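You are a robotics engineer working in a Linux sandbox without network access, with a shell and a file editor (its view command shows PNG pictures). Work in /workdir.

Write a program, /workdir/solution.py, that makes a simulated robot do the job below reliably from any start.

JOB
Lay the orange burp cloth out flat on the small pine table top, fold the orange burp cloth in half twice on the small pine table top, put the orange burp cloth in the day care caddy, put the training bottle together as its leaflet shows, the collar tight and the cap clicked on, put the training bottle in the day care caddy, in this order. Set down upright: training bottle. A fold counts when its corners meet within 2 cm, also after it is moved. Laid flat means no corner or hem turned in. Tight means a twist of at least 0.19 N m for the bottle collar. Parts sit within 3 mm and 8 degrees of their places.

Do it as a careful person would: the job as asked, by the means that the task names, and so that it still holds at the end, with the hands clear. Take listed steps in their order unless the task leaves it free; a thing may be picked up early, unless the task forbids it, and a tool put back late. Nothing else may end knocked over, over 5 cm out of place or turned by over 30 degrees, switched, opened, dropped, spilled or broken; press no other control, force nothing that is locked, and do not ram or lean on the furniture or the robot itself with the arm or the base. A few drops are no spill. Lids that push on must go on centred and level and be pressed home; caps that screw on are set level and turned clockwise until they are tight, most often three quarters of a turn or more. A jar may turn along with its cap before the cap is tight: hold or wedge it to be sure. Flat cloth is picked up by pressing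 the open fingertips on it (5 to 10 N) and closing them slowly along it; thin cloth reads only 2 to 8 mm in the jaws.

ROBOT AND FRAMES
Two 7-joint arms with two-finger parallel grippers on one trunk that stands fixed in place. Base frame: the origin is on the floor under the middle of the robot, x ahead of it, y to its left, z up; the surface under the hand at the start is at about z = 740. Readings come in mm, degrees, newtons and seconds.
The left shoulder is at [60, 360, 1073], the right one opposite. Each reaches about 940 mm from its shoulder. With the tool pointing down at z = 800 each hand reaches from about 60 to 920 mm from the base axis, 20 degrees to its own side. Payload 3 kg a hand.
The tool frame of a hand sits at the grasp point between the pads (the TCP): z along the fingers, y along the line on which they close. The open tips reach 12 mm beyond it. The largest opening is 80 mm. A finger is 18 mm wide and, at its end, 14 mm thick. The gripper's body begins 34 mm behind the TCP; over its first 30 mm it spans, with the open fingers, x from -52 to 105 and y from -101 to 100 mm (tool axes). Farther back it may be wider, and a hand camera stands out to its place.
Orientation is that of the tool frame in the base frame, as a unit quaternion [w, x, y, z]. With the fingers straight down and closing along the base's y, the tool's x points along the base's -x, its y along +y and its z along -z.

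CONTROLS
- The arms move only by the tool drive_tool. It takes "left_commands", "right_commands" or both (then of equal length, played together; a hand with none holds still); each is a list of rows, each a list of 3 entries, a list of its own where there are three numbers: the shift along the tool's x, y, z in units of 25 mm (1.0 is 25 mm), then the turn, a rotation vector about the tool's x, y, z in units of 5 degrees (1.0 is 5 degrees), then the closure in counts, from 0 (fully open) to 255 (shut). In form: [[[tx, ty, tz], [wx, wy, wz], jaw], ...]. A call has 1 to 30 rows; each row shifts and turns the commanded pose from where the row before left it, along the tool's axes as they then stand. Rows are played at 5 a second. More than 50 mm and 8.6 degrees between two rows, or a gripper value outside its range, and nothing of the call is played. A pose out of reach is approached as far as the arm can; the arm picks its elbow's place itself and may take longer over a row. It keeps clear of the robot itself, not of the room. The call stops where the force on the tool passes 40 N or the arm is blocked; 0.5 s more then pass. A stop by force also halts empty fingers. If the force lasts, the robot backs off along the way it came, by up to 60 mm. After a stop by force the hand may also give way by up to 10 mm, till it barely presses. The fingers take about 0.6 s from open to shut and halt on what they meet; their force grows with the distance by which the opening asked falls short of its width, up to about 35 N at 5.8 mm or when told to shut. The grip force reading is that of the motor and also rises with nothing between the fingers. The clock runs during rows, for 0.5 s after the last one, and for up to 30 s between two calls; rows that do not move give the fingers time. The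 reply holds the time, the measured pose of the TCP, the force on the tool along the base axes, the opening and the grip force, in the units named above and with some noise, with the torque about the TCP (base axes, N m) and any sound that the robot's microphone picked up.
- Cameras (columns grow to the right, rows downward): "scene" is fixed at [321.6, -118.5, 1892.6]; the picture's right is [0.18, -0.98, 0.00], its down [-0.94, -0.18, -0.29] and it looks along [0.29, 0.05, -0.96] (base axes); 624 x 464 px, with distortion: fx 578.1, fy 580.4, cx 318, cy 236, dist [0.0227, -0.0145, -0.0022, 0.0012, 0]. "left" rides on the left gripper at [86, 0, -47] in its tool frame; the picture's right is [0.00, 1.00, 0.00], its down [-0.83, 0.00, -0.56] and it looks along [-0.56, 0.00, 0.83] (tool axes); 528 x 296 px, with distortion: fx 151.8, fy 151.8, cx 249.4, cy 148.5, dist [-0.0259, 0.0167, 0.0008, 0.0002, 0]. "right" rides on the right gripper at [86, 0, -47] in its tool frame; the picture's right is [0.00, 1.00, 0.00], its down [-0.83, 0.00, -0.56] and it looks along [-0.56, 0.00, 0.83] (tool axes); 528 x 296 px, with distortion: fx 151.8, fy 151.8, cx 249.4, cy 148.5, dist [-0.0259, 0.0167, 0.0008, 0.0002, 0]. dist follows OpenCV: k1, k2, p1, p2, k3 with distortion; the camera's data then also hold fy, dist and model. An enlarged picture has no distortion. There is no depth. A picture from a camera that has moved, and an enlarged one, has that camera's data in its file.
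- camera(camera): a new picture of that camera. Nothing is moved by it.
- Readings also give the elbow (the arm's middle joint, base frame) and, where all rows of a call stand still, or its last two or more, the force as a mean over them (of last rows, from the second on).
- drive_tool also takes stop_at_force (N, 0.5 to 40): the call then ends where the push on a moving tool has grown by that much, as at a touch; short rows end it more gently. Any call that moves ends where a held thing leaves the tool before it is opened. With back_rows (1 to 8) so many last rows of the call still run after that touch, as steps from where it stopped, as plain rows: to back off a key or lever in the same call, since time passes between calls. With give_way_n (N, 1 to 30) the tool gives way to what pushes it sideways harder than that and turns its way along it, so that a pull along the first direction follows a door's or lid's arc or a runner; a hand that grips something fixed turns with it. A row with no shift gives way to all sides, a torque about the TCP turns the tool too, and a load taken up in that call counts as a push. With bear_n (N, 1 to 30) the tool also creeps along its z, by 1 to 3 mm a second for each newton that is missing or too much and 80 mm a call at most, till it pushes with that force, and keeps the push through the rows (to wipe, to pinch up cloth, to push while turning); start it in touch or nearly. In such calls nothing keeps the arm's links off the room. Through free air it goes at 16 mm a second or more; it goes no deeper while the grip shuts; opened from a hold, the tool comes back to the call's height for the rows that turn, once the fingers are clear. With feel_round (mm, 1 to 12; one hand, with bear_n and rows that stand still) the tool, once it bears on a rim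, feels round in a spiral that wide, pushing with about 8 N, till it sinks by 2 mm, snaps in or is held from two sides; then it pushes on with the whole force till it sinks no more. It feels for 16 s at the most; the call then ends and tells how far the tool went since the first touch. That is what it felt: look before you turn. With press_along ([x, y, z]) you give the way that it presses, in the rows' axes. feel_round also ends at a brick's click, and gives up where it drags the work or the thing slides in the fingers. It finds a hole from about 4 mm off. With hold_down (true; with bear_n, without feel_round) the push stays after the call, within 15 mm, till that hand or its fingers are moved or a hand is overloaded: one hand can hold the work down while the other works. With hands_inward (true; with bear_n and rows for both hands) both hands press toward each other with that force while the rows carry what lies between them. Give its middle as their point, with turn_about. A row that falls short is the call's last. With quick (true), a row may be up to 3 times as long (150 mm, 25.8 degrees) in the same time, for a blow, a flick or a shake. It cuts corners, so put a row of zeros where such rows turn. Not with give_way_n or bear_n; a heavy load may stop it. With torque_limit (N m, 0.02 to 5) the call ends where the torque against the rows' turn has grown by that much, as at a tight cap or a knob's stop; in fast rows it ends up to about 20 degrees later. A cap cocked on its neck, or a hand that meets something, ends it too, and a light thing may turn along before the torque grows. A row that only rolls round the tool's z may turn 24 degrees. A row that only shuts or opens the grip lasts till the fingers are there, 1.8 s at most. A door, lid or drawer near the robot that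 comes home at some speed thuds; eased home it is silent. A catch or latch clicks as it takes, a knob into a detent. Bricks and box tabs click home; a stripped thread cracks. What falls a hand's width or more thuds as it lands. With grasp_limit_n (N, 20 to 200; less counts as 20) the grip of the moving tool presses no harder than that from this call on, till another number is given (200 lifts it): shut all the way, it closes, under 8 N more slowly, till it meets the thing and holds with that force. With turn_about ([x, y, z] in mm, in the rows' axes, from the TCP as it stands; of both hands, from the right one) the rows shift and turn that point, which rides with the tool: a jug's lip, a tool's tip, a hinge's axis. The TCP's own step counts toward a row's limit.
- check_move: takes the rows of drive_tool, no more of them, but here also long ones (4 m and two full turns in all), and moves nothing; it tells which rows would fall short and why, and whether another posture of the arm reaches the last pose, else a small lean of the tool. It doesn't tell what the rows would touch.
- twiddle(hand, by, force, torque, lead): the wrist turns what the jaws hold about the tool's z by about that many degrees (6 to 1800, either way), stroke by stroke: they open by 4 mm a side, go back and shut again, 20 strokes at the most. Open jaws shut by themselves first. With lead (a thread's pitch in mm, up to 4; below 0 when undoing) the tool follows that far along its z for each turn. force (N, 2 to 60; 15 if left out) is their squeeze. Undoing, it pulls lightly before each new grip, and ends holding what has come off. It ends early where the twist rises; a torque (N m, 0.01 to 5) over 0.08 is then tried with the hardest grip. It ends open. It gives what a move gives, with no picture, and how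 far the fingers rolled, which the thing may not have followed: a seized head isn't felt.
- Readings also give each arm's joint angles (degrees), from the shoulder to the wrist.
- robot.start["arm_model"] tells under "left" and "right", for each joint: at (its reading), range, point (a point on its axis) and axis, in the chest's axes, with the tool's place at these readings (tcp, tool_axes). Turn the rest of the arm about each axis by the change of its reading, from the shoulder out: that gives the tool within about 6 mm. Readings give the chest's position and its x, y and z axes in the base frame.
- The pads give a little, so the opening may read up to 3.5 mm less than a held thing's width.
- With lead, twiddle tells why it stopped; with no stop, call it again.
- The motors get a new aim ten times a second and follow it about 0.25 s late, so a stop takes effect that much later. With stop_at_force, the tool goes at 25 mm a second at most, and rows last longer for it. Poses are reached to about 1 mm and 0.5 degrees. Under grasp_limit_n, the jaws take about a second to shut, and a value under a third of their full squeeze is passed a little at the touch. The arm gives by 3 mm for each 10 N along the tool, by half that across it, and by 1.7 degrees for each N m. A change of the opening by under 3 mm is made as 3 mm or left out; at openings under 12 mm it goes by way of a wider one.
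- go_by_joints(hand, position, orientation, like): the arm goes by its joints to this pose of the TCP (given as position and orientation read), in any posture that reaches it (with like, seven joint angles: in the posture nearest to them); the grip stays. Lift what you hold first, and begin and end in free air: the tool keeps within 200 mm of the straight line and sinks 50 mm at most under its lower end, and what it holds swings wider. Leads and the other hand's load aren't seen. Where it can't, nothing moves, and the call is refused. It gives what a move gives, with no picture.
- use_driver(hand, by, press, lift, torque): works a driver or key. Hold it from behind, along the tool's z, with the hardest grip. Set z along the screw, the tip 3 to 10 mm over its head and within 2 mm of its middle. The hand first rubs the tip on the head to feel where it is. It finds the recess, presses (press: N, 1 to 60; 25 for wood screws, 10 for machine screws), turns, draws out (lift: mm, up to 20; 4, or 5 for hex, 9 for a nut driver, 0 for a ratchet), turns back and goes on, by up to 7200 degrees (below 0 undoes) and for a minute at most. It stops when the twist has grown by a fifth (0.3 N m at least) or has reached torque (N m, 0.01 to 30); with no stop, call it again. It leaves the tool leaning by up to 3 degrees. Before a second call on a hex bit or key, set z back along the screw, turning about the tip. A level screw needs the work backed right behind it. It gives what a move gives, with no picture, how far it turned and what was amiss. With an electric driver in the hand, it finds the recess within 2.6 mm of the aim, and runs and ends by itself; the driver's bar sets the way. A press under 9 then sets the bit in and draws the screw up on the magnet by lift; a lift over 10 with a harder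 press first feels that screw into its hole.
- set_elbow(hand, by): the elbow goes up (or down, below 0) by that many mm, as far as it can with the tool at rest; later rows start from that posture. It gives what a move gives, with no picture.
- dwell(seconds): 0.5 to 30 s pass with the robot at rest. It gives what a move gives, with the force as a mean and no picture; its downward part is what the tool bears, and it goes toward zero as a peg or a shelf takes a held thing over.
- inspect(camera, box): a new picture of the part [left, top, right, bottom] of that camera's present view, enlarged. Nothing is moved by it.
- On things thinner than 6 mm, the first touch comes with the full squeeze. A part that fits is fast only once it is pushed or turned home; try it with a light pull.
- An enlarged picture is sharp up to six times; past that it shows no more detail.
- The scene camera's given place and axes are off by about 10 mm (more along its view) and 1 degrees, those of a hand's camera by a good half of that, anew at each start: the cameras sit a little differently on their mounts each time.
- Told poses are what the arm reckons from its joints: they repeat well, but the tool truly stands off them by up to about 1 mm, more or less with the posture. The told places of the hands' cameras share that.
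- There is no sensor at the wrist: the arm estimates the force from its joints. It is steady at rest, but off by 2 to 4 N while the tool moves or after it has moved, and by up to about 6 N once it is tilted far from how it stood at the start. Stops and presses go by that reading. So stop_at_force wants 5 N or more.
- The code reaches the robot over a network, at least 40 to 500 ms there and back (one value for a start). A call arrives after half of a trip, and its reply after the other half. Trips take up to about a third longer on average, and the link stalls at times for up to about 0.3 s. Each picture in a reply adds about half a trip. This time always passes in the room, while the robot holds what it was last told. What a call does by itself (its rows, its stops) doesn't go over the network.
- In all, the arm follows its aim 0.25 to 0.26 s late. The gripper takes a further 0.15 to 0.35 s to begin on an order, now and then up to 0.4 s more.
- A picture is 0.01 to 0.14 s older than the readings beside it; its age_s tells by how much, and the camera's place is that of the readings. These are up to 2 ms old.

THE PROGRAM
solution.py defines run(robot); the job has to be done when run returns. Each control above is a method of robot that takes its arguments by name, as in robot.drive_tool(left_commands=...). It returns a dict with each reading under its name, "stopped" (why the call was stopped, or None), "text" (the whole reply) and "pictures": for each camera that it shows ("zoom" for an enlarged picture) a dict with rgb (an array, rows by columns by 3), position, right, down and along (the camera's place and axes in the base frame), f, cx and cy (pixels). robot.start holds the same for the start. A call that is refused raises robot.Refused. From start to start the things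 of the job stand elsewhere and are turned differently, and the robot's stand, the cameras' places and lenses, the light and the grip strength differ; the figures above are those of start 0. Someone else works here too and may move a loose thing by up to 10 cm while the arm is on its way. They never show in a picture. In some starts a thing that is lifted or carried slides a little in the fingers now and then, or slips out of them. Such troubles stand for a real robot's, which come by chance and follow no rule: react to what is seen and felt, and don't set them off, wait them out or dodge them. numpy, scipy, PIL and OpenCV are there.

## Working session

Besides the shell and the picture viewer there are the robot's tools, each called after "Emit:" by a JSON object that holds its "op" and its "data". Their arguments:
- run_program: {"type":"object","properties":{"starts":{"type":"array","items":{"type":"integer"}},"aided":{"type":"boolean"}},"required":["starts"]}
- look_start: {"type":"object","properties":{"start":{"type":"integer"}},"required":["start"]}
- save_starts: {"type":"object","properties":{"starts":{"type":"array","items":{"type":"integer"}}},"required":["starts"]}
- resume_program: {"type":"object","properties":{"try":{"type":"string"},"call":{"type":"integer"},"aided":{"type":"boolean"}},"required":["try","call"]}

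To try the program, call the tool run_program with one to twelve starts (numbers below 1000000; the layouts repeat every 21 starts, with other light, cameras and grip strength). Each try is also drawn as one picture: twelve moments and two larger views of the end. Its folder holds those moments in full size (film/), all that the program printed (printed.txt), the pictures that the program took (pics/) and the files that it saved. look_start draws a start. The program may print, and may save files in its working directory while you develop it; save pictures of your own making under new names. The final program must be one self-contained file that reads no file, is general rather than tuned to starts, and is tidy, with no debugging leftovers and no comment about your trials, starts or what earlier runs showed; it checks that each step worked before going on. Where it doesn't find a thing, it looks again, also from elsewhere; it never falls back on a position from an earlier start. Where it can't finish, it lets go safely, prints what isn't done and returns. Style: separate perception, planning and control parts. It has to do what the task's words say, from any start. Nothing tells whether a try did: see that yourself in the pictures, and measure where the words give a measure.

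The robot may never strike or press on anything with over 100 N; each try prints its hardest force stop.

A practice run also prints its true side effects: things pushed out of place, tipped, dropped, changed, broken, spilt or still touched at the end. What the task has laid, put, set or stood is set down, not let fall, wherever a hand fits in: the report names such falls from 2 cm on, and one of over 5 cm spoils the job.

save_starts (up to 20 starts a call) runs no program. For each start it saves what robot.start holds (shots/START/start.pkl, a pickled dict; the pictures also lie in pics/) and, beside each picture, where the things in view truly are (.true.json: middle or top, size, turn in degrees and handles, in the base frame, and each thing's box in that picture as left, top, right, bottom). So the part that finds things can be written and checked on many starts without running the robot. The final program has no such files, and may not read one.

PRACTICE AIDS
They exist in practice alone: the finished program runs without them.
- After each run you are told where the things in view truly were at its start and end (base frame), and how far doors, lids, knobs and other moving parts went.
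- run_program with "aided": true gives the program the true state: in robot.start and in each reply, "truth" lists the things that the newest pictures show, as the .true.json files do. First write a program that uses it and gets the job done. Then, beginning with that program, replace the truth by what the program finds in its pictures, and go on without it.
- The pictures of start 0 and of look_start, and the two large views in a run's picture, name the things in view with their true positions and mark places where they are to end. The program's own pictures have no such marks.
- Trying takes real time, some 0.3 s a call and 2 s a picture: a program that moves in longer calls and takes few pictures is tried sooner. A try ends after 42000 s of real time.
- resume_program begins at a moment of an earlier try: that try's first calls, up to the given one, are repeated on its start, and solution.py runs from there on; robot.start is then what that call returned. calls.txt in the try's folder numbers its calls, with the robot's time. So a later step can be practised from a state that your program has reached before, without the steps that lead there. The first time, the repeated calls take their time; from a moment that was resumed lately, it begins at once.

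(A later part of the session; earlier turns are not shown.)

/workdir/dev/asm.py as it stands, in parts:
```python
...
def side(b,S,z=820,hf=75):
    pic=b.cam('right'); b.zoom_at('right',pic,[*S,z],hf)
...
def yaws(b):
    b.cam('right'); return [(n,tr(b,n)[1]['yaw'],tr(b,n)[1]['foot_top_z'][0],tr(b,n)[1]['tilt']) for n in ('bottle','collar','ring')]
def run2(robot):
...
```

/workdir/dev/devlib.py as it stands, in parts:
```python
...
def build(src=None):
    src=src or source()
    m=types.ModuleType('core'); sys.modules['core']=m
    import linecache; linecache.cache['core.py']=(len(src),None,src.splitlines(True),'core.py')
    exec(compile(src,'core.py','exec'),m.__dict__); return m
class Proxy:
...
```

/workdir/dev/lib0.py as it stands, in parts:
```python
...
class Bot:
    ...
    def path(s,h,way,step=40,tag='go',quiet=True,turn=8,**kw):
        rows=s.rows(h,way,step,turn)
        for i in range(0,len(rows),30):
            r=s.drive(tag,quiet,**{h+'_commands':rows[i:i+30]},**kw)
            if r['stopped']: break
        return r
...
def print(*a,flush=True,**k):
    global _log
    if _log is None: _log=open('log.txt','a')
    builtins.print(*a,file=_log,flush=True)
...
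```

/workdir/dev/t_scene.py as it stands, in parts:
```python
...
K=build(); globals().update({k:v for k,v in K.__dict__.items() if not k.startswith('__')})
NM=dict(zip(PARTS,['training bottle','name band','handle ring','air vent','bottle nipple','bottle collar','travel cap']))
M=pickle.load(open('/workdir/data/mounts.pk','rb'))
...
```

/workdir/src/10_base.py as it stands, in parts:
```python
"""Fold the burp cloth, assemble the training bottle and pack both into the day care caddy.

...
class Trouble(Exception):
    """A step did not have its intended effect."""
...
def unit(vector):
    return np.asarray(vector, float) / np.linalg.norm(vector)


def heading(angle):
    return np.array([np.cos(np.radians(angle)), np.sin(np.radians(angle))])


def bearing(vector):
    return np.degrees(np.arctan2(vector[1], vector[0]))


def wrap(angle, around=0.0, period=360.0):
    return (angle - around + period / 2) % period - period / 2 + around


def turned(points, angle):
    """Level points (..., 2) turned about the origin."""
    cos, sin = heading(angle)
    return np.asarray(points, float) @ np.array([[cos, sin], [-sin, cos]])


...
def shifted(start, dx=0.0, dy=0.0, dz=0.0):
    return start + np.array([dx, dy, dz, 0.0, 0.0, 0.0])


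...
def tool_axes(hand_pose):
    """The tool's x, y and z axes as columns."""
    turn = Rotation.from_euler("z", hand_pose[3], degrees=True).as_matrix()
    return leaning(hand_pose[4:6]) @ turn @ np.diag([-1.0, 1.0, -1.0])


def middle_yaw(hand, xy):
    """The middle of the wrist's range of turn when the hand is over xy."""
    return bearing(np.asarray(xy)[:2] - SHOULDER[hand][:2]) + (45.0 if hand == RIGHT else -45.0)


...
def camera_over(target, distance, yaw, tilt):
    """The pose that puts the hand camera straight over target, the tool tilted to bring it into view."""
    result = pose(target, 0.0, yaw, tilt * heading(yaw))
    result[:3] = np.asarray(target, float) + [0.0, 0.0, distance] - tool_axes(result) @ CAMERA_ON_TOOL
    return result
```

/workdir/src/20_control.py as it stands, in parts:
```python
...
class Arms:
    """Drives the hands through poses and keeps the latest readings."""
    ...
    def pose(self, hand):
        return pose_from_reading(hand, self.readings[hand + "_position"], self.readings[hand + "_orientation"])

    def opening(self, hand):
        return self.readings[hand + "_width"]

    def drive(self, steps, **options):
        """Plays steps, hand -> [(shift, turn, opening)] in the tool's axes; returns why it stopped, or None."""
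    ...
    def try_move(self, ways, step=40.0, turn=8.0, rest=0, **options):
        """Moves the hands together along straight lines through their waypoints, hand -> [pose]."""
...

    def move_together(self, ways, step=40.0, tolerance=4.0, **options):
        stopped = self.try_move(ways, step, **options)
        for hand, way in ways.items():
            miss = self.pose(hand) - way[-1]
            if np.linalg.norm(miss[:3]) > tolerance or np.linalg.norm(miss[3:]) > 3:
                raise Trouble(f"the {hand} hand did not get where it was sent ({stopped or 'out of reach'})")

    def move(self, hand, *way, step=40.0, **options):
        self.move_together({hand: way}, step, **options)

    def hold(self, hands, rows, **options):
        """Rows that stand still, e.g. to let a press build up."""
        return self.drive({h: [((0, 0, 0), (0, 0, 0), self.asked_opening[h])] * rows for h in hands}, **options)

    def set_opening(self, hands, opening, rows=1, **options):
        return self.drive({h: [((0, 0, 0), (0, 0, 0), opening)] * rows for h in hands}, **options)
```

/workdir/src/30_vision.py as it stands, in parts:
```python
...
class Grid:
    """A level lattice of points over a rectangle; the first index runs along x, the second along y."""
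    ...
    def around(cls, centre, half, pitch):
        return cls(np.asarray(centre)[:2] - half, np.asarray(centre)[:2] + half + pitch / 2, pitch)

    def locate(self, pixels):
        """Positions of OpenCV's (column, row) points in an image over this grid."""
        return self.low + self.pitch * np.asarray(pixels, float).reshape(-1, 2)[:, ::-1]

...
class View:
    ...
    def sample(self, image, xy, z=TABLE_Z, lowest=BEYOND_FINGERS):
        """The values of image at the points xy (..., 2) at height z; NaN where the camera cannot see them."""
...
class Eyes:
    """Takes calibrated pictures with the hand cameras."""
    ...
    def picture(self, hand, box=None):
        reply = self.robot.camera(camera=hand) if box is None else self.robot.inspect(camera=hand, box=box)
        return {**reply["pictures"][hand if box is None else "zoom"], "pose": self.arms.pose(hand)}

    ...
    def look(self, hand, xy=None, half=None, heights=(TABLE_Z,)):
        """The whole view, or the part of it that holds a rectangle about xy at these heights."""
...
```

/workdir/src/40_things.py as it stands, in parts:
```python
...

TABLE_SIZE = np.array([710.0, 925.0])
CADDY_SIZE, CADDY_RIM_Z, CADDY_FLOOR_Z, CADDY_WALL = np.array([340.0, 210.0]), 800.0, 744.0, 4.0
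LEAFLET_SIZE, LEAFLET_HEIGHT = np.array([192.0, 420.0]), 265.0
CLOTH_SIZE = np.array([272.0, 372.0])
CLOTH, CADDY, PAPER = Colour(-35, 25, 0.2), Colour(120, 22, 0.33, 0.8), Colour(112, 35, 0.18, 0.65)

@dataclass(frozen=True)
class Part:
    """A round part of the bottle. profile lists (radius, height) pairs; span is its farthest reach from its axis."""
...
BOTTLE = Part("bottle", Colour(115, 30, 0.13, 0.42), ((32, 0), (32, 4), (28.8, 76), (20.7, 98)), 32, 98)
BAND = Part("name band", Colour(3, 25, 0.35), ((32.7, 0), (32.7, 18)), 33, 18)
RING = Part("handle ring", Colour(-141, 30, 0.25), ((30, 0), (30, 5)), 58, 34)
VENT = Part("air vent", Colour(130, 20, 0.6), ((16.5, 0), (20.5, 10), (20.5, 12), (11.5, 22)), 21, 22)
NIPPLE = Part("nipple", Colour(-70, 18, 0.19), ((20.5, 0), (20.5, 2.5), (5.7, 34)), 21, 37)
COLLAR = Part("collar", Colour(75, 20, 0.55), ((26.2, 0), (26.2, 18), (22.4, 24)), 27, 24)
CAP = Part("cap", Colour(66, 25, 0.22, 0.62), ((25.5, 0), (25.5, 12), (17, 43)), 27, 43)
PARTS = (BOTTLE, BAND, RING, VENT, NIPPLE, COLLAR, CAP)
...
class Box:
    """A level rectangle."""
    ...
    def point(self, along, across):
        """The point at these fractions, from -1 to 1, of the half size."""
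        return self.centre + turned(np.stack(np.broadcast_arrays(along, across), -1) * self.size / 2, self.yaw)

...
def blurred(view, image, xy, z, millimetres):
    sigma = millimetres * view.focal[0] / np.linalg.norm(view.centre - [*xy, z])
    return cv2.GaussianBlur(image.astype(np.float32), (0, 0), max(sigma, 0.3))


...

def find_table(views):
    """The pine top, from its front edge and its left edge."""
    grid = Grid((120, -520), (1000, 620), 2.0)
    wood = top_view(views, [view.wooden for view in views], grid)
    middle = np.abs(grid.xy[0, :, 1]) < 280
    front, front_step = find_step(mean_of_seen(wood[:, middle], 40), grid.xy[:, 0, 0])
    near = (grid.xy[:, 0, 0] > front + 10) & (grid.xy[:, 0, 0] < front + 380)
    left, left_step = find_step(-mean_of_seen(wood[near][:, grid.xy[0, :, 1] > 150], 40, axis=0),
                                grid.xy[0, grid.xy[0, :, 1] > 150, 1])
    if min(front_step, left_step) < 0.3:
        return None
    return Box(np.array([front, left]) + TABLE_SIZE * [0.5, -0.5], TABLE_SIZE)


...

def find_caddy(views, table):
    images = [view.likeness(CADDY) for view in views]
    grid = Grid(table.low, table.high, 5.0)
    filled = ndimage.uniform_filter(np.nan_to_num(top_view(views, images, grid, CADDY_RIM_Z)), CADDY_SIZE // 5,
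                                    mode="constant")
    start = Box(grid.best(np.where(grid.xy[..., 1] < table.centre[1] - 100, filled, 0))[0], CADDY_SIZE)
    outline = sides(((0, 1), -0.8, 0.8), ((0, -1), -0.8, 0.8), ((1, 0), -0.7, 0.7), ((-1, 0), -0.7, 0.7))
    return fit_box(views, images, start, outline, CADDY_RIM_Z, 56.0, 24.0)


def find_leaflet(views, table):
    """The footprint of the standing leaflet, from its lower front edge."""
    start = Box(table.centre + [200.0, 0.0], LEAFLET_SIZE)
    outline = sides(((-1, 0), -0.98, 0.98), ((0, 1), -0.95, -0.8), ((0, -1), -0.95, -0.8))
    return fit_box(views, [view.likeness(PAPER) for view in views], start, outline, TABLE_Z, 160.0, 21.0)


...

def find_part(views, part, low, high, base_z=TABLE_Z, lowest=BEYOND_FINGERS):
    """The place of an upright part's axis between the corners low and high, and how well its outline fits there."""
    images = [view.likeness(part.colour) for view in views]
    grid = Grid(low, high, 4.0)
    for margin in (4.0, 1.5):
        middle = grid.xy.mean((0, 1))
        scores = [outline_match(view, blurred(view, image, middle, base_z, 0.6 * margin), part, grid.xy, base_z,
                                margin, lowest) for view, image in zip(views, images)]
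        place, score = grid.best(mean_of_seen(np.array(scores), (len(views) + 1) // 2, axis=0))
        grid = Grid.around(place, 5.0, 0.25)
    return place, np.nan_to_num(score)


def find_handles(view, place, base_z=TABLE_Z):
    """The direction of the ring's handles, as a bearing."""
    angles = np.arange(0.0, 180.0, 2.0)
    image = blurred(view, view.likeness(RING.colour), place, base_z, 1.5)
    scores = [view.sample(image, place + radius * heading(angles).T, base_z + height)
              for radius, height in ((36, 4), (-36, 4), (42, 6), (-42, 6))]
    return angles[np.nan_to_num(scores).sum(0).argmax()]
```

```bash
cd /workdir; sed -i 's/TABLE_SIZE = np.array(\[710.0, 925.0\])/TABLE_SIZE = np.array([720.0, 935.0])/' src/40_things.py
cat >> src/40_things.py <<'E'


@dataclass
class Cloth:
    """The cloth as seen from above. Its corners run near right, far right, far left, near left."""
    outline: np.ndarray
    area: float
    box: Box
    corners: np.ndarray


def find_cloth(view, centre, half, z=TABLE_Z + 3):
    """The cloth, if all of it is in view within half of centre."""
    grid = Grid.around(centre, half, 1.0)
    likeness = view.sample(view.likeness(CLOTH), grid.xy, z)
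    mask = cv2.morphologyEx((np.nan_to_num(likeness) > 0.5).astype(np.uint8), cv2.MORPH_OPEN, np.ones((3, 3)))
    mask = cv2.morphologyEx(mask, cv2.MORPH_CLOSE, cv2.getStructuringElement(cv2.MORPH_ELLIPSE, (13, 13)))
    contours = cv2.findContours(mask, cv2.RETR_EXTERNAL, cv2.CHAIN_APPROX_NONE)[0]
    contour = max(contours, key=cv2.contourArea, default=None)
    if contour is None or cv2.contourArea(contour) < 0.1 * CLOTH_SIZE.prod():
        return None
    unseen = ndimage.binary_dilation(np.isnan(likeness), iterations=3, border_value=1)
    if unseen[contour[:, 0, 1], contour[:, 0, 0]].any():
        return None
    outline = grid.locate(contour)
    middle, size, angle = cv2.minAreaRect(outline.astype(np.float32))
    yaw = wrap(angle, period=90.0)
    box = Box(np.array(middle), np.array(size if abs(wrap(angle - yaw, period=180.0)) < 45 else size[::-1]), yaw)
    return Cloth(outline, cv2.contourArea(contour), box, find_corners(outline))


def find_corners(outline):
    """The ends of the longest diagonal and the points farthest from it on either side."""
    hull = cv2.convexHull(outline.astype(np.float32))[:, 0].astype(float)
    lengths = np.linalg.norm(hull[:, None] - hull, axis=2)
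    first, second = hull[list(np.unravel_index(lengths.argmax(), lengths.shape))]
    aside = (hull - first) @ turned(second - first, 90.0)
    corners = np.array([first, hull[aside.argmin()], second, hull[aside.argmax()]])
    offsets = corners - corners.mean(0)
    return np.roll(corners, -np.argmin([abs(wrap(bearing(o) + 126.0)) for o in offsets]), axis=0)
E
cat > src/50_planning.py <<'E'


# ======================================================================================
# Planning
# ======================================================================================

NEAREST, FARTHEST, YAW_RANGE = 225.0, 700.0, 157.0
SAFE_Z = 1090.0
REST = {LEFT: pose((400, 380), SAFE_Z, -90), RIGHT: pose((420, -320), SAFE_Z, 90)}


@dataclass(frozen=True)
class Grip:
    """How a part is held: the TCP's height over its base, its width there, and the openings before and in the hold."""
    height: float
    width: float
    opening: float
    closed: float = 0.0


GRIPS = {BOTTLE: Grip(86, 41.5, 66), BAND: Grip(23, 64, 80), RING: Grip(13.5, 59, 78), VENT: Grip(27, 22, 42),
         NIPPLE: Grip(17, 27, 48, closed=27), COLLAR: Grip(22, 52.5, 72), CAP: Grip(28, 46, 66)}


def stretch(hand, hand_pose):
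    """The distance from the shoulder to the wrist."""
    along = tool_axes(hand_pose)[:, 2]
    flange = hand_pose[:3] - 207 * along - SHOULDER[hand]
    return np.linalg.norm(flange - 88 * unit(flange - (flange @ along) * along))


def in_reach(hand, *poses, nearest=NEAREST):
    return all(nearest <= stretch(hand, p) <= FARTHEST and abs(p[3] - middle_yaw(hand, p)) <= YAW_RANGE + 0.1
               for p in poses)


def within_yaw_range(hand, hand_pose):
    middle = middle_yaw(hand, hand_pose)
    return pose(hand_pose, hand_pose[2], np.clip(hand_pose[3], middle - YAW_RANGE, middle + YAW_RANGE), hand_pose[4:])


def leaned_into_reach(hand, *poses):
    """The poses with the least common lean, toward or away from the shoulder, that brings them within reach."""
    outward = unit(np.mean(poses, axis=0)[:2] - SHOULDER[hand][:2])
    poses = [within_yaw_range(hand, p) for p in poses]
    for lean in sorted(range(-24, 25, 2), key=abs):
        leaned = [p + np.r_[0, 0, 0, 0, lean * outward] for p in poses]
        if in_reach(hand, *leaned):
            return leaned
    return poses


def between(start, goal, step=25.0, turn=10.0):
    """Poses along the straight way from start to goal, without start."""
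    change = goal - start
    count = int(np.ceil(max(np.linalg.norm(change[:3]) / step, (abs(change[3]) + np.hypot(*change[4:])) / turn, 1)))
    return [start + change * i / count for i in range(1, count + 1)]


def hand_boxes(opening, load=None):
    """The hand, and the part that it holds, as boxes in the tool's axes: (low corner, high corner)."""
    half = opening / 2
    boxes = [((-9, -half - 14, -12), (9, half + 14, TIP)), ((-11, -half - 34, -34), (11, half + 34, -12)),
             ((-32, -101, -100), (32, 101, -34)), ((-52, -45, -100), (110, 45, -34)), ((-60, -60, -300), (60, 60, -100))]
    if load:
        boxes.append(((-load.span, -load.span, GRIPS[load].height - load.height),
                      (load.span, load.span, GRIPS[load].height)))
    return np.array(boxes, float)


def clearance(points, poses, boxes):
    """The least distance between the obstacle points and the hand's boxes at any of the poses."""
    least = np.inf
    for hand_pose in poses:
        near = points[np.linalg.norm(points[:, :2] - hand_pose[:2], axis=1) < 220]
        local = ((near - hand_pose[:3]) @ tool_axes(hand_pose))[:, None]
        gaps = np.maximum(np.maximum(boxes[:, 0] - local, local - boxes[:, 1]), 0)
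        least = min(least, np.linalg.norm(gaps, axis=2).min(initial=np.inf))
    return least


@dataclass
class Scene:
    """Where things are. places holds the parts that stand on the table, handles the bearing of the ring's handles."""
    table: Box
    caddy: Box
    leaflet: Box
    places: dict
    handles: float = 0.0
    stack_top: float = TABLE_Z + BOTTLE.height

    @property
    def front(self):
        return self.table.low[0]

    def obstacles(self, without=()):
        """Points on everything that a hand could run into."""
        line = np.linspace(-1, 1, 23)
        rim = np.concatenate([self.caddy.point(a, b) for a, b in ((line, 1), (line, -1), (1, line), (-1, line))])
        layers = [(rim, CADDY_RIM_Z), (rim, TABLE_Z + 30)]
        layers += [(self.leaflet.point(depth, line), TABLE_Z + LEAFLET_HEIGHT * (1 - abs(depth)))
                   for depth in np.linspace(-1, 0.4, 15)]
        next_door = np.c_[self.table.centre[0] + line * TABLE_SIZE[0] / 2, np.full(len(line), self.table.high[1])]
        layers += [(next_door + [0, aside], TABLE_Z + 36) for aside in (35, 70, 105)]
        layers += [(next_door[14:] + [0, 125], TABLE_Z + height) for height in range(60, 280, 40)]
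        circle = heading(np.arange(0.0, 360.0, 20.0)).T
        for part, place in self.places.items():
            if part in without:
                continue
            layers += [(place + radius * circle, TABLE_Z + height) for radius, height in part.profile]
            if part is BOTTLE:
                layers += [(place + 30 * circle, z) for z in np.linspace(TABLE_Z + 20, self.stack_top, 6)]
            if part is RING:
                layers += [(place + np.outer([-radius, radius], heading(self.handles)), TABLE_Z + height)
                           for radius, height in ((42, 6), (55, 16), (58, 34))]
        return np.concatenate([np.c_[xy, np.full(len(xy), z)] for xy, z in layers])


def plan_route(scene, start, goal, boxes, without=()):
    """Waypoints up, across and down: as low as is clear, if need be by way of the lane before the leaflet."""
    points, lane = scene.obstacles(without), scene.leaflet.low[0] - 130
    lowest = max(start[2], goal[2])
    for z in [*np.arange(lowest, SAFE_Z, 20.0), max(lowest, SAFE_Z)]:
        first, last = (pose(p, z, p[3], p[4:]) for p in (start, goal))
        detour = [shifted(p, dx=min(0.0, lane - p[0])) for p in (first, last)]
        for way in ([first, last], [first, *detour, last]):
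            if clearance(points, [p for a, b in zip(way, way[1:]) for p in between(a, b)], boxes) > 10:
                return [*way, goal]
    return [first, last, goal]


def gripping(place, z, yaw, pitch):
    """A pose whose wrist leans about the jaw axis only, so that an upright part stays upright at any yaw."""
    return pose(place, z, yaw, pitch * heading(yaw))


def plan_grasp(scene, hand, part, place, near_yaw, pitches=(0, 7, -7, 14, -14, 20, -20), handles=None):
    """The pose in which to take a part from place, or to leave it there, and its clearance; None if out of reach."""
    points, boxes = scene.obstacles([part]), hand_boxes(GRIPS[part].opening)
    z, options = TABLE_Z + GRIPS[part].height, []
    for pitch in pitches:
        for yaw in middle_yaw(hand, place) + np.arange(-150.0, 151.0, 10.0):
            grasp = gripping(place, z + 0.15 * abs(pitch), yaw, pitch)
            askew = 0.0 if handles is None else abs(wrap(yaw - handles, period=180.0))
            if askew <= 35 and in_reach(hand, grasp, shifted(grasp, dz=100), nearest=190.0):
                room = clearance(points, [grasp, shifted(grasp, dz=40)], boxes)
                cost = -min(room, 8) * 3 - min(room, 25) + abs(pitch) + 0.02 * abs(yaw - near_yaw) + 0.1 * askew
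                options.append((cost, grasp, room))
        if options and pitch == 0 and min(options, key=lambda option: option[0])[2] > 8:
            break
    return min(options, key=lambda option: option[0])[1:] if options else None


def plan_flat_cloth(scene):
    """Where the cloth is to lie flat: square to the table, between the caddy, the leaflet and the front edge."""
    x = min(max(540.0, scene.front + 170), scene.leaflet.low[0] - CLOTH_SIZE[0] / 2 - 30)
    return Box(np.array([x, scene.caddy.high[1] + 42 + CLOTH_SIZE[1] / 2]), CLOTH_SIZE)


def cloth_zone_gap(scene, part, places):
    """How far a part at these places stays clear of all that the cloth and the hands sweep while folding."""
    flat = plan_flat_cloth(scene)
    low, high = np.array([scene.front - 100, flat.low[1]]), flat.high + 14
    return Box((low + high) / 2, high - low).distance(places) - (90.0 if part is BOTTLE else part.span + 4)


def free_places(scene, part):
    """Places on the left half of the table with the room that a part would have there."""
    grid = Grid(scene.table.low + [45, 420], scene.table.high - [100, 40], 10.0)
    places = grid.xy.reshape(-1, 2)
    room = scene.leaflet.distance(places) - 110
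    for other, place in scene.places.items():
        if other is not part:
            room = np.minimum(room, np.linalg.norm(places - place, axis=1) - other.span - part.span
                              - (30 if BOTTLE in (part, other) else 0))
    distance = np.linalg.norm(places - SHOULDER[LEFT][:2], axis=1)
    easy = (distance > 315) & (distance < 760)
    return places[easy], room[easy]


def plan_parking(scene, part, keep_cloth_zone=True):
    """A free place for a part, near to where it stands."""
    places, room = free_places(scene, part)
    if keep_cloth_zone:
        room = np.where(cloth_zone_gap(scene, part, places) > 5, room, -np.inf)
    way = np.linalg.norm(places - scene.places[part], axis=1)
    best = np.argmax(np.minimum(room, 40) - 0.04 * way)
    if room[best] < 5:
        raise Trouble(f"there is no room to set the {part.name} aside")
    return places[best]


def plan_bench(scene):
    """Where the bottle is put together: clear of everything and within easy reach of both hands."""
    places, room = free_places(scene, BOTTLE)
    wanted = np.array([max(scene.front + 110, 460.0), 0.0])
    return places[np.argmax(np.minimum(room, 70) - 0.2 * np.linalg.norm(places - wanted, axis=1))]
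E
cat > src/60_station.py <<'E'


# ======================================================================================
# The job: looking around and moving about
# ======================================================================================

class Station:
    """The robot at its table, with what it knows of the scene."""

    def __init__(self, robot):
        self.arms = Arms(robot)
        self.eyes = Eyes(robot, self.arms)
        self.scene = None
        self.load = {LEFT: None, RIGHT: None}

    def travel(self, hand, goal, opening=None, step=40.0):
        load = self.load[hand]
        widest = max(self.arms.opening(hand), opening or 0.0)
        route = plan_route(self.scene, self.arms.pose(hand), goal, hand_boxes(widest, load), [load])
        if opening is not None:
            self.arms.move(hand, route[0])
            self.arms.asked_opening[hand] = opening
        self.arms.move(hand, *route, step=step)

    def rest(self, *hands):
        for hand in hands:
            if np.linalg.norm(self.arms.pose(hand) - REST[hand]) > 10:
                self.travel(hand, REST[hand])

    def look_down(self, hand, camera_xy, distance, yaw, tilt, *window):
        """A view from straight over camera_xy, or from as near to that as the arm reaches."""
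        goal = within_yaw_range(hand, camera_over([*camera_xy, TABLE_Z], distance, yaw, tilt))
        outward = unit(goal[:2] - SHOULDER[hand][:2])
        while not NEAREST <= stretch(hand, goal) <= FARTHEST - 10:
            goal[:2] += 10 * outward * (1 if stretch(hand, goal) < NEAREST else -1)
        self.travel(hand, within_yaw_range(hand, goal), FULL_OPENING)
        return self.eyes.look(hand, *window)

    def calibrate(self):
        """Learns both hand cameras; returns the views taken for that."""
        hands, pictures = {LEFT: 210.0, RIGHT: -190.0}, {LEFT: [], RIGHT: []}
        self.arms.move_together({hand: [pose(self.arms.pose(hand), SAFE_Z)] for hand in hands})
        for yaw, tilt in ((0, 22), (-55, 22), (0, 0), (55, 22)):
            self.arms.move_together({hand: [camera_over([470.0, y, TABLE_Z], 390.0, yaw, tilt)]
                                     for hand, y in hands.items()}, rest=1)
            for hand in hands:
                pictures[hand].append(self.eyes.picture(hand))
        return [view for hand in hands for view in self.eyes.calibrate(hand, pictures[hand])]

    def survey(self):
        views = self.calibrate()
        self.arms.move(LEFT, REST[LEFT])
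        table = self.search("table", find_table, views, [(540, -100), (400, 0)], 390.0, 15.0)
        x, y = max(table.low[0] + 130, 440.0), table.centre[1]
        leaflet = self.search("leaflet", lambda seen: find_leaflet(seen[-1:], table), [],
                              [(x, y), (x + 60, y + 60), (x, y - 80)], 390.0, 0.0)
        self.scene = Scene(table, Box(table.centre, np.zeros(2)), leaflet, {})
        self.locate_caddy()
        self.rest(RIGHT)
        self.locate_parts(PARTS)

    def search(self, name, finder, views, lookouts, distance, tilt):
        """Runs finder on the views at hand, then with more that the right hand takes from high up."""
        for lookout in [None] * bool(views) + lookouts:
            if lookout is not None:
                self.arms.try_move({RIGHT: [camera_over([*lookout, TABLE_Z], distance, 0.0, tilt)]}, rest=1)
                views = views + [self.eyes.look(RIGHT)]
            found = finder(views)
            if found is not None:
                return found
        raise Trouble(f"the {name} was not found")

    def locate_caddy(self):
        table = self.scene.table
        for along, across in ((200, 170), (140, 260), (260, 240)):
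            view = self.look_down(RIGHT, np.maximum(table.low + [along, across], [480, -420]), 390.0, 0.0, 22.0)
            caddy = find_caddy([view], table)
            if caddy is not None:
                self.scene.caddy = caddy
                return
        raise Trouble("the caddy was not found")

    def locate_parts(self, parts):
        """Finds upright parts on the table with the left hand's camera, from more sides while one is missing."""
        table, missing = self.scene.table, list(parts)
        low, high = table.low + [0, 250], table.high + [-60, 10]
        for lookouts in (((170, -170), (340, -170)), ((120, -20), (400, -40)), ((150, -400), (300, -380))):
            views = [self.look_down(LEFT, (table.low[0] + along, table.high[1] + across), 400.0, -90.0, 20.0,
                                    (table.low[0] + along, table.high[1] + across - 40), np.array([280, 210]))
                     for along, across in lookouts]
            for part in list(missing):
                place, score = find_part(views, part, low, high)
                if score > 0.25:
                    self.scene.places[part] = place
                    missing.remove(part)
                    if part is RING:
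                        self.scene.handles = find_handles(views, place)
            if not missing:
                return
        raise Trouble(f"the {missing[0].name} was not found standing on the table")

    def touch_down(self, hand, lowest, force=5.0, step=1.5):
        """Lowers a hand till it touches something or its TCP is at lowest; returns whether it touched."""
        here = self.arms.pose(hand)
        goal = pose(here, lowest, here[3], here[4:])
        return self.arms.try_move({hand: [goal]}, step=step, stop_at_force=force) is not None

    def lift(self, hands, by, step=30.0):
        """Takes the push off slowly, then goes straight up."""
        poses = {hand: self.arms.pose(hand) for hand in hands}
        self.arms.try_move({hand: [shifted(p, dz=10)] for hand, p in poses.items()}, step=5.0)
        self.arms.try_move({hand: [shifted(p, dz=by)] for hand, p in poses.items()}, step=step)
E
python3 - <<'E'
s=open('/workdir/src/40_things.py').read()
a=s.index('def find_handles'); b=s.index('@dataclass\nclass Cloth')
s=s[:a]+'''def find_handles(views, place, base_z=TABLE_Z):
    """The direction of the ring's handles, as a bearing."""
    angles, scores = np.arange(0.0, 180.0, 2.0), []
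    for view in views:
        image = blurred(view, view.likeness(RING.colour), place, base_z, 1.5)
        scores += [view.sample(image, place + radius * heading(angles).T, base_z + height)
                   for radius, height in ((36, 4), (-36, 4), (42, 6), (-42, 6))]
    return angles[np.nan_to_num(scores).sum(0).argmax()]


'''+s[b:]
open('/workdir/src/40_things.py','w').write(s)
s=open('/workdir/src/20_control.py').read()
a=s.index('    def move_together'); b=s.index('    def move(self')
s=s[:a]+'''    def move_together(self, ways, step=40.0, tolerance=4.0, **options):
        """Like try_move, but makes up for a small shortfall and raises Trouble at a large one."""
        goals = {hand: way[-1:] for hand, way in ways.items()}
        for attempt in (ways, goals):
            stopped = self.try_move(attempt, step, **options)
            misses = [self.pose(hand) - goal[0] for hand, goal in goals.items()]
            if all(np.linalg.norm(miss[:3]) < tolerance and np.linalg.norm(miss[3:]) < 3 for miss in misses):
                return
            if stopped and "reach" not in stopped:
                break
        raise Trouble(f"a hand did not get where it was sent ({stopped or 'out of reach'})")

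'''+s[b:]
open('/workdir/src/20_control.py','w').write(s)
E
cat > src/80_bottle.py <<'E'


# ======================================================================================
# The job: the bottle
# ======================================================================================

SEAT_Z = {BAND: 744.0, RING: 818.0, VENT: 828.0, NIPPLE: 840.0, COLLAR: 826.0, CAP: 844.0}
RELEASE_Z = {BAND: 782.5, RING: 817.5, VENT: 828.0, NIPPLE: 841.0, COLLAR: 830.0, CAP: 848.0}
WHOLE_PICTURE = 2.0


class Dropped(Trouble):
    """A part is no longer in the hand."""


class BottleWork:
    """Moves the bottle's parts with the left hand, puts them together, and packs the bottle with the right."""

    def __init__(self, station):
        self.station, self.arms, self.eyes, self.scene = station, station.arms, station.eyes, station.scene
        self.fitted = []

    # ---------------------------------------------------------------- taking and leaving parts

    def hover_over(self, part, pitches):
        """Brings the open hand over a part, looks again till the part is where it was thought; returns the grasp."""
        for _ in range(5):
            place = self.scene.places[part]
            plan = plan_grasp(self.scene, LEFT, part, place, self.arms.pose(LEFT)[3], pitches,
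                              self.scene.handles if part is RING else None)
            if plan is None or plan[1] < 1:
                raise Trouble(f"the {part.name} cannot be reached")
            grasp = plan[0]
            self.station.travel(LEFT, shifted(grasp, dz=100), GRIPS[part].opening)
            view = self.eyes.look(LEFT, place, 62.0, (TABLE_Z, TABLE_Z + part.height))
            seen, score = find_part([view], part, place - 20, place + 21)
            if score < 0.3:
                self.station.locate_parts([part])
                continue
            self.scene.places[part], swung = seen, 0.0
            if part is RING:
                handles = find_handles([view], seen)
                swung, self.scene.handles = abs(wrap(handles - self.scene.handles, period=180.0)), handles
            if np.linalg.norm(seen - place) < 8 and swung < 12:
                return pose(seen, grasp[2], grasp[3], grasp[4:])
        raise Trouble(f"the {part.name} could not be pinned down")

    def take(self, part, pitches=(0, 7, -7, 14, -14, 20, -20)):
        """Picks a part off the table; returns the pose in which it was gripped."""
        grip = GRIPS[part]
        for _ in range(3):
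            grasp = self.hover_over(part, pitches)
            above = max(TABLE_Z + part.height + TIP + 4 - grasp[2], 10.0)
            self.arms.move(LEFT, shifted(grasp, dz=above), step=25.0, tolerance=1.5)
            self.station.touch_down(LEFT, grasp[2], force=9.0, step=5.0)
            if self.arms.pose(LEFT)[2] < grasp[2] + 2.5:
                self.arms.set_opening([LEFT], grip.closed, rows=3, grasp_limit_n=20)
                if abs(self.arms.opening(LEFT) - grip.width) < 4:
                    self.station.load[LEFT] = part
                    self.arms.move(LEFT, shifted(grasp, dz=14), step=7.0)
                    return grasp
            self.arms.set_opening([LEFT], grip.opening)
            self.station.lift([LEFT], 100)
        raise Trouble(f"the {part.name} could not be gripped")

    def offset_in_hand(self, view, part):
        """How far the held part seems to sit from its place between the fingers; raises Dropped if it is gone."""
        here, grip = self.arms.pose(LEFT), GRIPS[part]
        seen, score = find_part([view], part, here[:2] - 24, here[:2] + 25, here[2] - grip.height, WHOLE_PICTURE)
        squeezed = grip.closed or self.arms.opening(LEFT) > 0.6 * grip.width
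        if not squeezed or (grip.closed and score < 0.1):
            self.station.load[LEFT] = None
            raise Dropped(f"the {part.name} slipped out of the hand")
        return np.linalg.norm(seen - here[:2]) if score > 0.1 else np.inf

    def set_down(self, part, place, pitch, handles=None):
        """Stands the held part on the table; handles is their bearing less the hand's yaw."""
        plan = plan_grasp(self.scene, LEFT, part, place, self.arms.pose(LEFT)[3], [pitch])
        if plan is None:
            raise Trouble(f"there is no way to set the {part.name} down")
        self.station.travel(LEFT, shifted(plan[0], dz=16), step=25.0)
        self.station.touch_down(LEFT, plan[0][2] + 0.3, force=6.0, step=2.5)
        self.arms.set_opening([LEFT], GRIPS[part].opening)
        self.station.load[LEFT] = None
        self.scene.places[part] = place
        if handles is not None:
            self.scene.handles = plan[0][3] + handles
        self.station.lift([LEFT], 100)

    def shift(self, part, choose_place):
        """Moves a part to the place that choose_place gives, and sees that it stands there."""
        for _ in range(3):
            grasp = self.take(part)
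            place = choose_place()
            try:
                self.set_down(part, place, grasp[4:] @ heading(grasp[3]),
                              self.scene.handles - grasp[3] if part is RING else None)
            except Dropped:
                pass
            view = self.eyes.look(LEFT, place, 62.0, (TABLE_Z, TABLE_Z + part.height))
            seen, score = find_part([view], part, place - 20, place + 21)
            if score > 0.3:
                self.scene.places[part] = seen
                return
            self.station.locate_parts([part])
        raise Trouble(f"the {part.name} could not be moved")

    def clear_cloth_zone(self):
        for part in sorted(PARTS, key=lambda p: -p.height):
            if cloth_zone_gap(self.scene, part, self.scene.places[part]) < 0:
                self.shift(part, lambda: plan_parking(self.scene, part))
        self.station.rest(LEFT)

    # ---------------------------------------------------------------- putting the bottle together

    def bottle_axis(self, view, near):
        """Where the bottle stands, by the parts on it that show best; None if it is not near that place."""
        marks = [(part, SEAT_Z[part]) for part in (BAND, RING) if part in self.fitted] or [(BOTTLE, TABLE_Z)]
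        fits = [find_part([view], part, near - 20, near + 21, z) for part, z in marks]
        places = [place for place, score in fits if score > 0.2]
        return np.mean(places, axis=0) if places else None

    def look_at_bottle(self):
        place = self.scene.places[BOTTLE]
        return self.eyes.look(LEFT, place, 45.0, (TABLE_Z, self.arms.pose(LEFT)[2]))

    def bring_over_bottle(self, part, yaw):
        """Carries the held part over the bottle; returns the pose there, or None if the part sits badly."""
        z = self.scene.stack_top + 22 + GRIPS[part].height
        for _ in range(3):
            place = self.scene.places[BOTTLE]
            self.station.travel(LEFT, pose(place, z, yaw), step=30.0)
            view = self.look_at_bottle()
            if self.offset_in_hand(view, part) > 2.5:
                return None
            axis = self.bottle_axis(view, place)
            if axis is None:
                raise Trouble("the bottle is not where it was")
            self.scene.places[BOTTLE] = axis
            if np.linalg.norm(axis - place) < 6:
                return pose(axis, z, yaw)
        return None

    def lower_onto_bottle(self, part, over):
        """Lowers the held part to its seat; returns whether it got there."""
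        z = RELEASE_Z[part] + GRIPS[part].height
        self.arms.move(LEFT, shifted(over, dz=-16), step=8.0, tolerance=1.0)
        self.station.touch_down(LEFT, z + 6, force=7.0, step=4.0)
        self.station.touch_down(LEFT, z, force=6.0, step=1.5)
        return self.arms.pose(LEFT)[2] < z + 2.5

    def sits_right(self, part):
        """Whether a part that was let go sits on the bottle's axis at the height of its seat."""
        here = self.arms.pose(LEFT)
        self.station.travel(LEFT, pose(self.scene.places[BOTTLE], self.scene.stack_top + 70, here[3]))
        view = self.look_at_bottle()
        axis = self.bottle_axis(view, self.scene.places[BOTTLE])
        if axis is None:
            return False
        self.scene.places[BOTTLE] = axis
        seen, score = find_part([view], part, axis - 12, axis + 13, SEAT_Z[part])
        return score > 0.2 and np.linalg.norm(seen - axis) < 3.0

    def fit(self, part):
        """Takes a part from the table and puts it on the bottle."""
        grip = GRIPS[part]
        for _ in range(5):
            try:
                if plan_grasp(self.scene, LEFT, part, self.scene.places[part], 0.0, [0]) is None:
                    self.shift(part, lambda: plan_parking(self.scene, part, keep_cloth_zone=False))
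                grasp = self.take(part, [0])
                handles = self.scene.handles - grasp[3] if part is RING else None
                middle = middle_yaw(LEFT, self.scene.places[BOTTLE])
                over = self.bring_over_bottle(part, middle + (150.0 if part is COLLAR else 0.0))
                if over is not None and self.lower_onto_bottle(part, over):
                    break
                self.station.lift([LEFT], max(10.0, self.scene.stack_top + 22 + grip.height - self.arms.pose(LEFT)[2]))
                self.set_down(part, self.scene.places[part], 0.0, handles)
            except Dropped:
                self.station.locate_parts([part])
        else:
            raise Trouble(f"the {part.name} could not be put on the bottle")
        del self.scene.places[part]
        self.station.load[LEFT] = None
        if part is COLLAR:
            self.screw_collar_tight()
        else:
            self.arms.set_opening([LEFT], min(grip.opening, grip.width + 16))
        self.scene.stack_top = max(self.scene.stack_top, SEAT_Z[part] + part.height)
        self.station.lift([LEFT], self.scene.stack_top + 30 - self.arms.pose(LEFT)[2])
        if part is CAP:
            self.press_cap_home()
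        if not self.sits_right(part):
            raise Trouble(f"the {part.name} does not sit right on the bottle")
        self.fitted.append(part)

    def roll(self, degrees, per_row, **options):
        """Turns the left hand clockwise, seen from above; returns how far it went and why it stopped."""
        start, rows = self.arms.pose(LEFT)[3], int(np.ceil(abs(degrees) / per_row))
        row = ((0, 0, 0), (0, 0, degrees / rows), self.arms.asked_opening[LEFT])
        stopped = self.arms.drive({LEFT: [row] * rows}, **options)
        return start - self.arms.pose(LEFT)[3], stopped

    def screw_collar_tight(self):
        """Runs the held collar down, then twists it by its boss, pressing the bottle to the table, till it stalls."""
        start = self.arms.pose(LEFT)
        self.arms.hold([LEFT], 3, bear_n=10)
        self.roll(300.0, 12.0, bear_n=10)
        stalls = 0
        for _ in range(6):
            self.arms.try_move({LEFT: [shifted(self.arms.pose(LEFT), dz=1)]})
            self.arms.set_opening([LEFT], 58.0)
            here = self.arms.pose(LEFT)
            self.arms.move(LEFT, pose(here, 874.0, here[3]), step=10.0)
            self.roll(here[3] - start[3], 22.0)
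            self.arms.asked_opening[LEFT] = 50.0
            self.arms.move(LEFT, pose(here, 874.0, start[3]), pose(here, 863.0, start[3]), step=5.0)
            self.arms.hold([LEFT], 3, bear_n=6)
            self.arms.set_opening([LEFT], 0.0, rows=2, grasp_limit_n=200)
            self.arms.hold([LEFT], 5, bear_n=30)
            gone, stopped = self.roll(300.0, 2.0, bear_n=30, torque_limit=0.3)
            stalls = stalls + 1 if stopped and "torque" in stopped else 0
            if stalls >= 2 and gone < 20:
                self.arms.set_opening([LEFT], 54.0, grasp_limit_n=20)
                self.scene.places[BOTTLE] = self.arms.pose(LEFT)[:2]
                return
        raise Trouble("the collar did not come tight")

    def press_cap_home(self):
        """Presses on the cap with the shut fingertips till it clicks."""
        home = SEAT_Z[CAP] + CAP.height + TIP
        here = self.arms.pose(LEFT)
        self.arms.set_opening([LEFT], 0.0)
        self.arms.move(LEFT, pose(here, home + 14, here[3]), step=8.0)
        for force in (8, 18, 30, 30):
            self.arms.hold([LEFT], 5, bear_n=force)
        clicked = self.arms.pose(LEFT)[2] < home + 2
        self.station.lift([LEFT], 50)
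        if not clicked:
            raise Trouble("the cap did not click on")

    def assemble(self):
        self.station.rest(RIGHT)
        self.shift(BOTTLE, lambda: plan_bench(self.scene))
        for part in PARTS[1:]:
            self.fit(part)

    # ---------------------------------------------------------------- packing it

    def pack(self):
        raise Trouble("not written")
E
cat > src/90_run.py <<'E'


def run(robot):
    station = Station(robot)
    station.survey()
E
cat > dev/wrap.py <<'E'
"""dev wrapper: logging, truth checks, step selection"""
from devlib import *
import cv2,traceback
K=build(); globals().update({k:v for k,v in K.__dict__.items() if not k.startswith('__')})
NM=dict(zip(PARTS,['training bottle','name band','handle ring','air vent','bottle nipple','bottle collar','travel cap']))
R=None
def fmt(a):
    if isinstance(a,np.ndarray): return np.array2string(a,precision=1,suppress_small=True).replace('\n','')
    if isinstance(a,(float,np.floating)): return '%.2f'%a
    if isinstance(a,(tuple,list)): return '('+' '.join(map(fmt,a))+')'
    if isinstance(a,Part): return a.name
    if isinstance(a,Box): return 'Box%s%s%.1f'%(fmt(a.centre),fmt(a.size),a.yaw)
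    if isinstance(a,Cloth): return 'Cloth %.2f %s %s'%(a.area/CLOTH_SIZE.prod(),fmt(a.box),a.corners.round().astype(int).tolist())
    if isinstance(a,(str,int,bool,np.bool_)) or a is None: return str(a)
    return '.'
def log(*a):
    t=' '.join(map(fmt,a)); print('#',t,file=R.f,flush=True); print(R.n,t,file=open('steps.log','a'))
def trace(owner,name,after=None,enter=False):
    fn=getattr(owner,name)
    def w(*a,**k):
        if enter: log('>',name,*a)
        try: r=fn(*a,**k)
        except Trouble as e: log('!',name,*a,str(e)); raise
        log(name,*a,'->',r,*([after(r,*a,**k)] if after else [])); return r
    setattr(owner,name,w)
def true_part(p):
    t=R.truth.get(NM[p]); return t and (np.array(t['centre'][:2]),t['foot_top_z'][0],t['tilt'])
def part_err(r,views,p,lo,hi,z=740,*_):
    t=true_part(p); return t and ('z',z,'err',r[0]-t[0],'tz',t[1],'tilt',t[2])
def setup(robot):
    global R
    R=Proxy(robot)
    trace(K,'find_part',part_err)
    for n in('find_table','find_caddy','find_leaflet','find_cloth','plan_grasp','plan_parking','plan_bench'): trace(K,n)
    for c in (BottleWork,getattr(K,'ClothWork',None)):
        for n in list(vars(c)) if c else []:
            if not n.startswith('_') and callable(getattr(c,n)) and n not in('look_at_bottle',): trace(c,n)
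    return R
def keep(st,tag):
    pickle.dump(dict(cal=st.eyes.calibration,scene=st.scene.__dict__|{'places':{p.name:v for p,v in st.scene.places.items()},**{k:getattr(st.scene,k).__dict__ for k in('table','caddy','leaflet')}},asked=st.arms.asked_opening,n=R.n),open(f'state_{tag}.pk','wb')); log('KEEP',tag,R.n)
def restore(st,f):
    d=pickle.load(open(f,'rb')); s=d['scene']; st.eyes.calibration=d['cal']; st.arms.asked_opening=d['asked']
    st.scene=Scene(**{**s,'places':{p:s['places'][p.name] for p in PARTS if p.name in s['places']},**{k:Box(**s[k]) for k in('table','caddy','leaflet')}})
E
cat > solution.py <<'E'
import sys; sys.path.insert(0,'/workdir/dev')
from wrap import *
import wrap
def run(robot):
    st=Station(setup(robot)); st.survey(); b=BottleWork(st); b.clear_cloth_zone(); keep(st,'cleared')
E
cd dev; python3 -c "import wrap"
```

```text
(no output)
```

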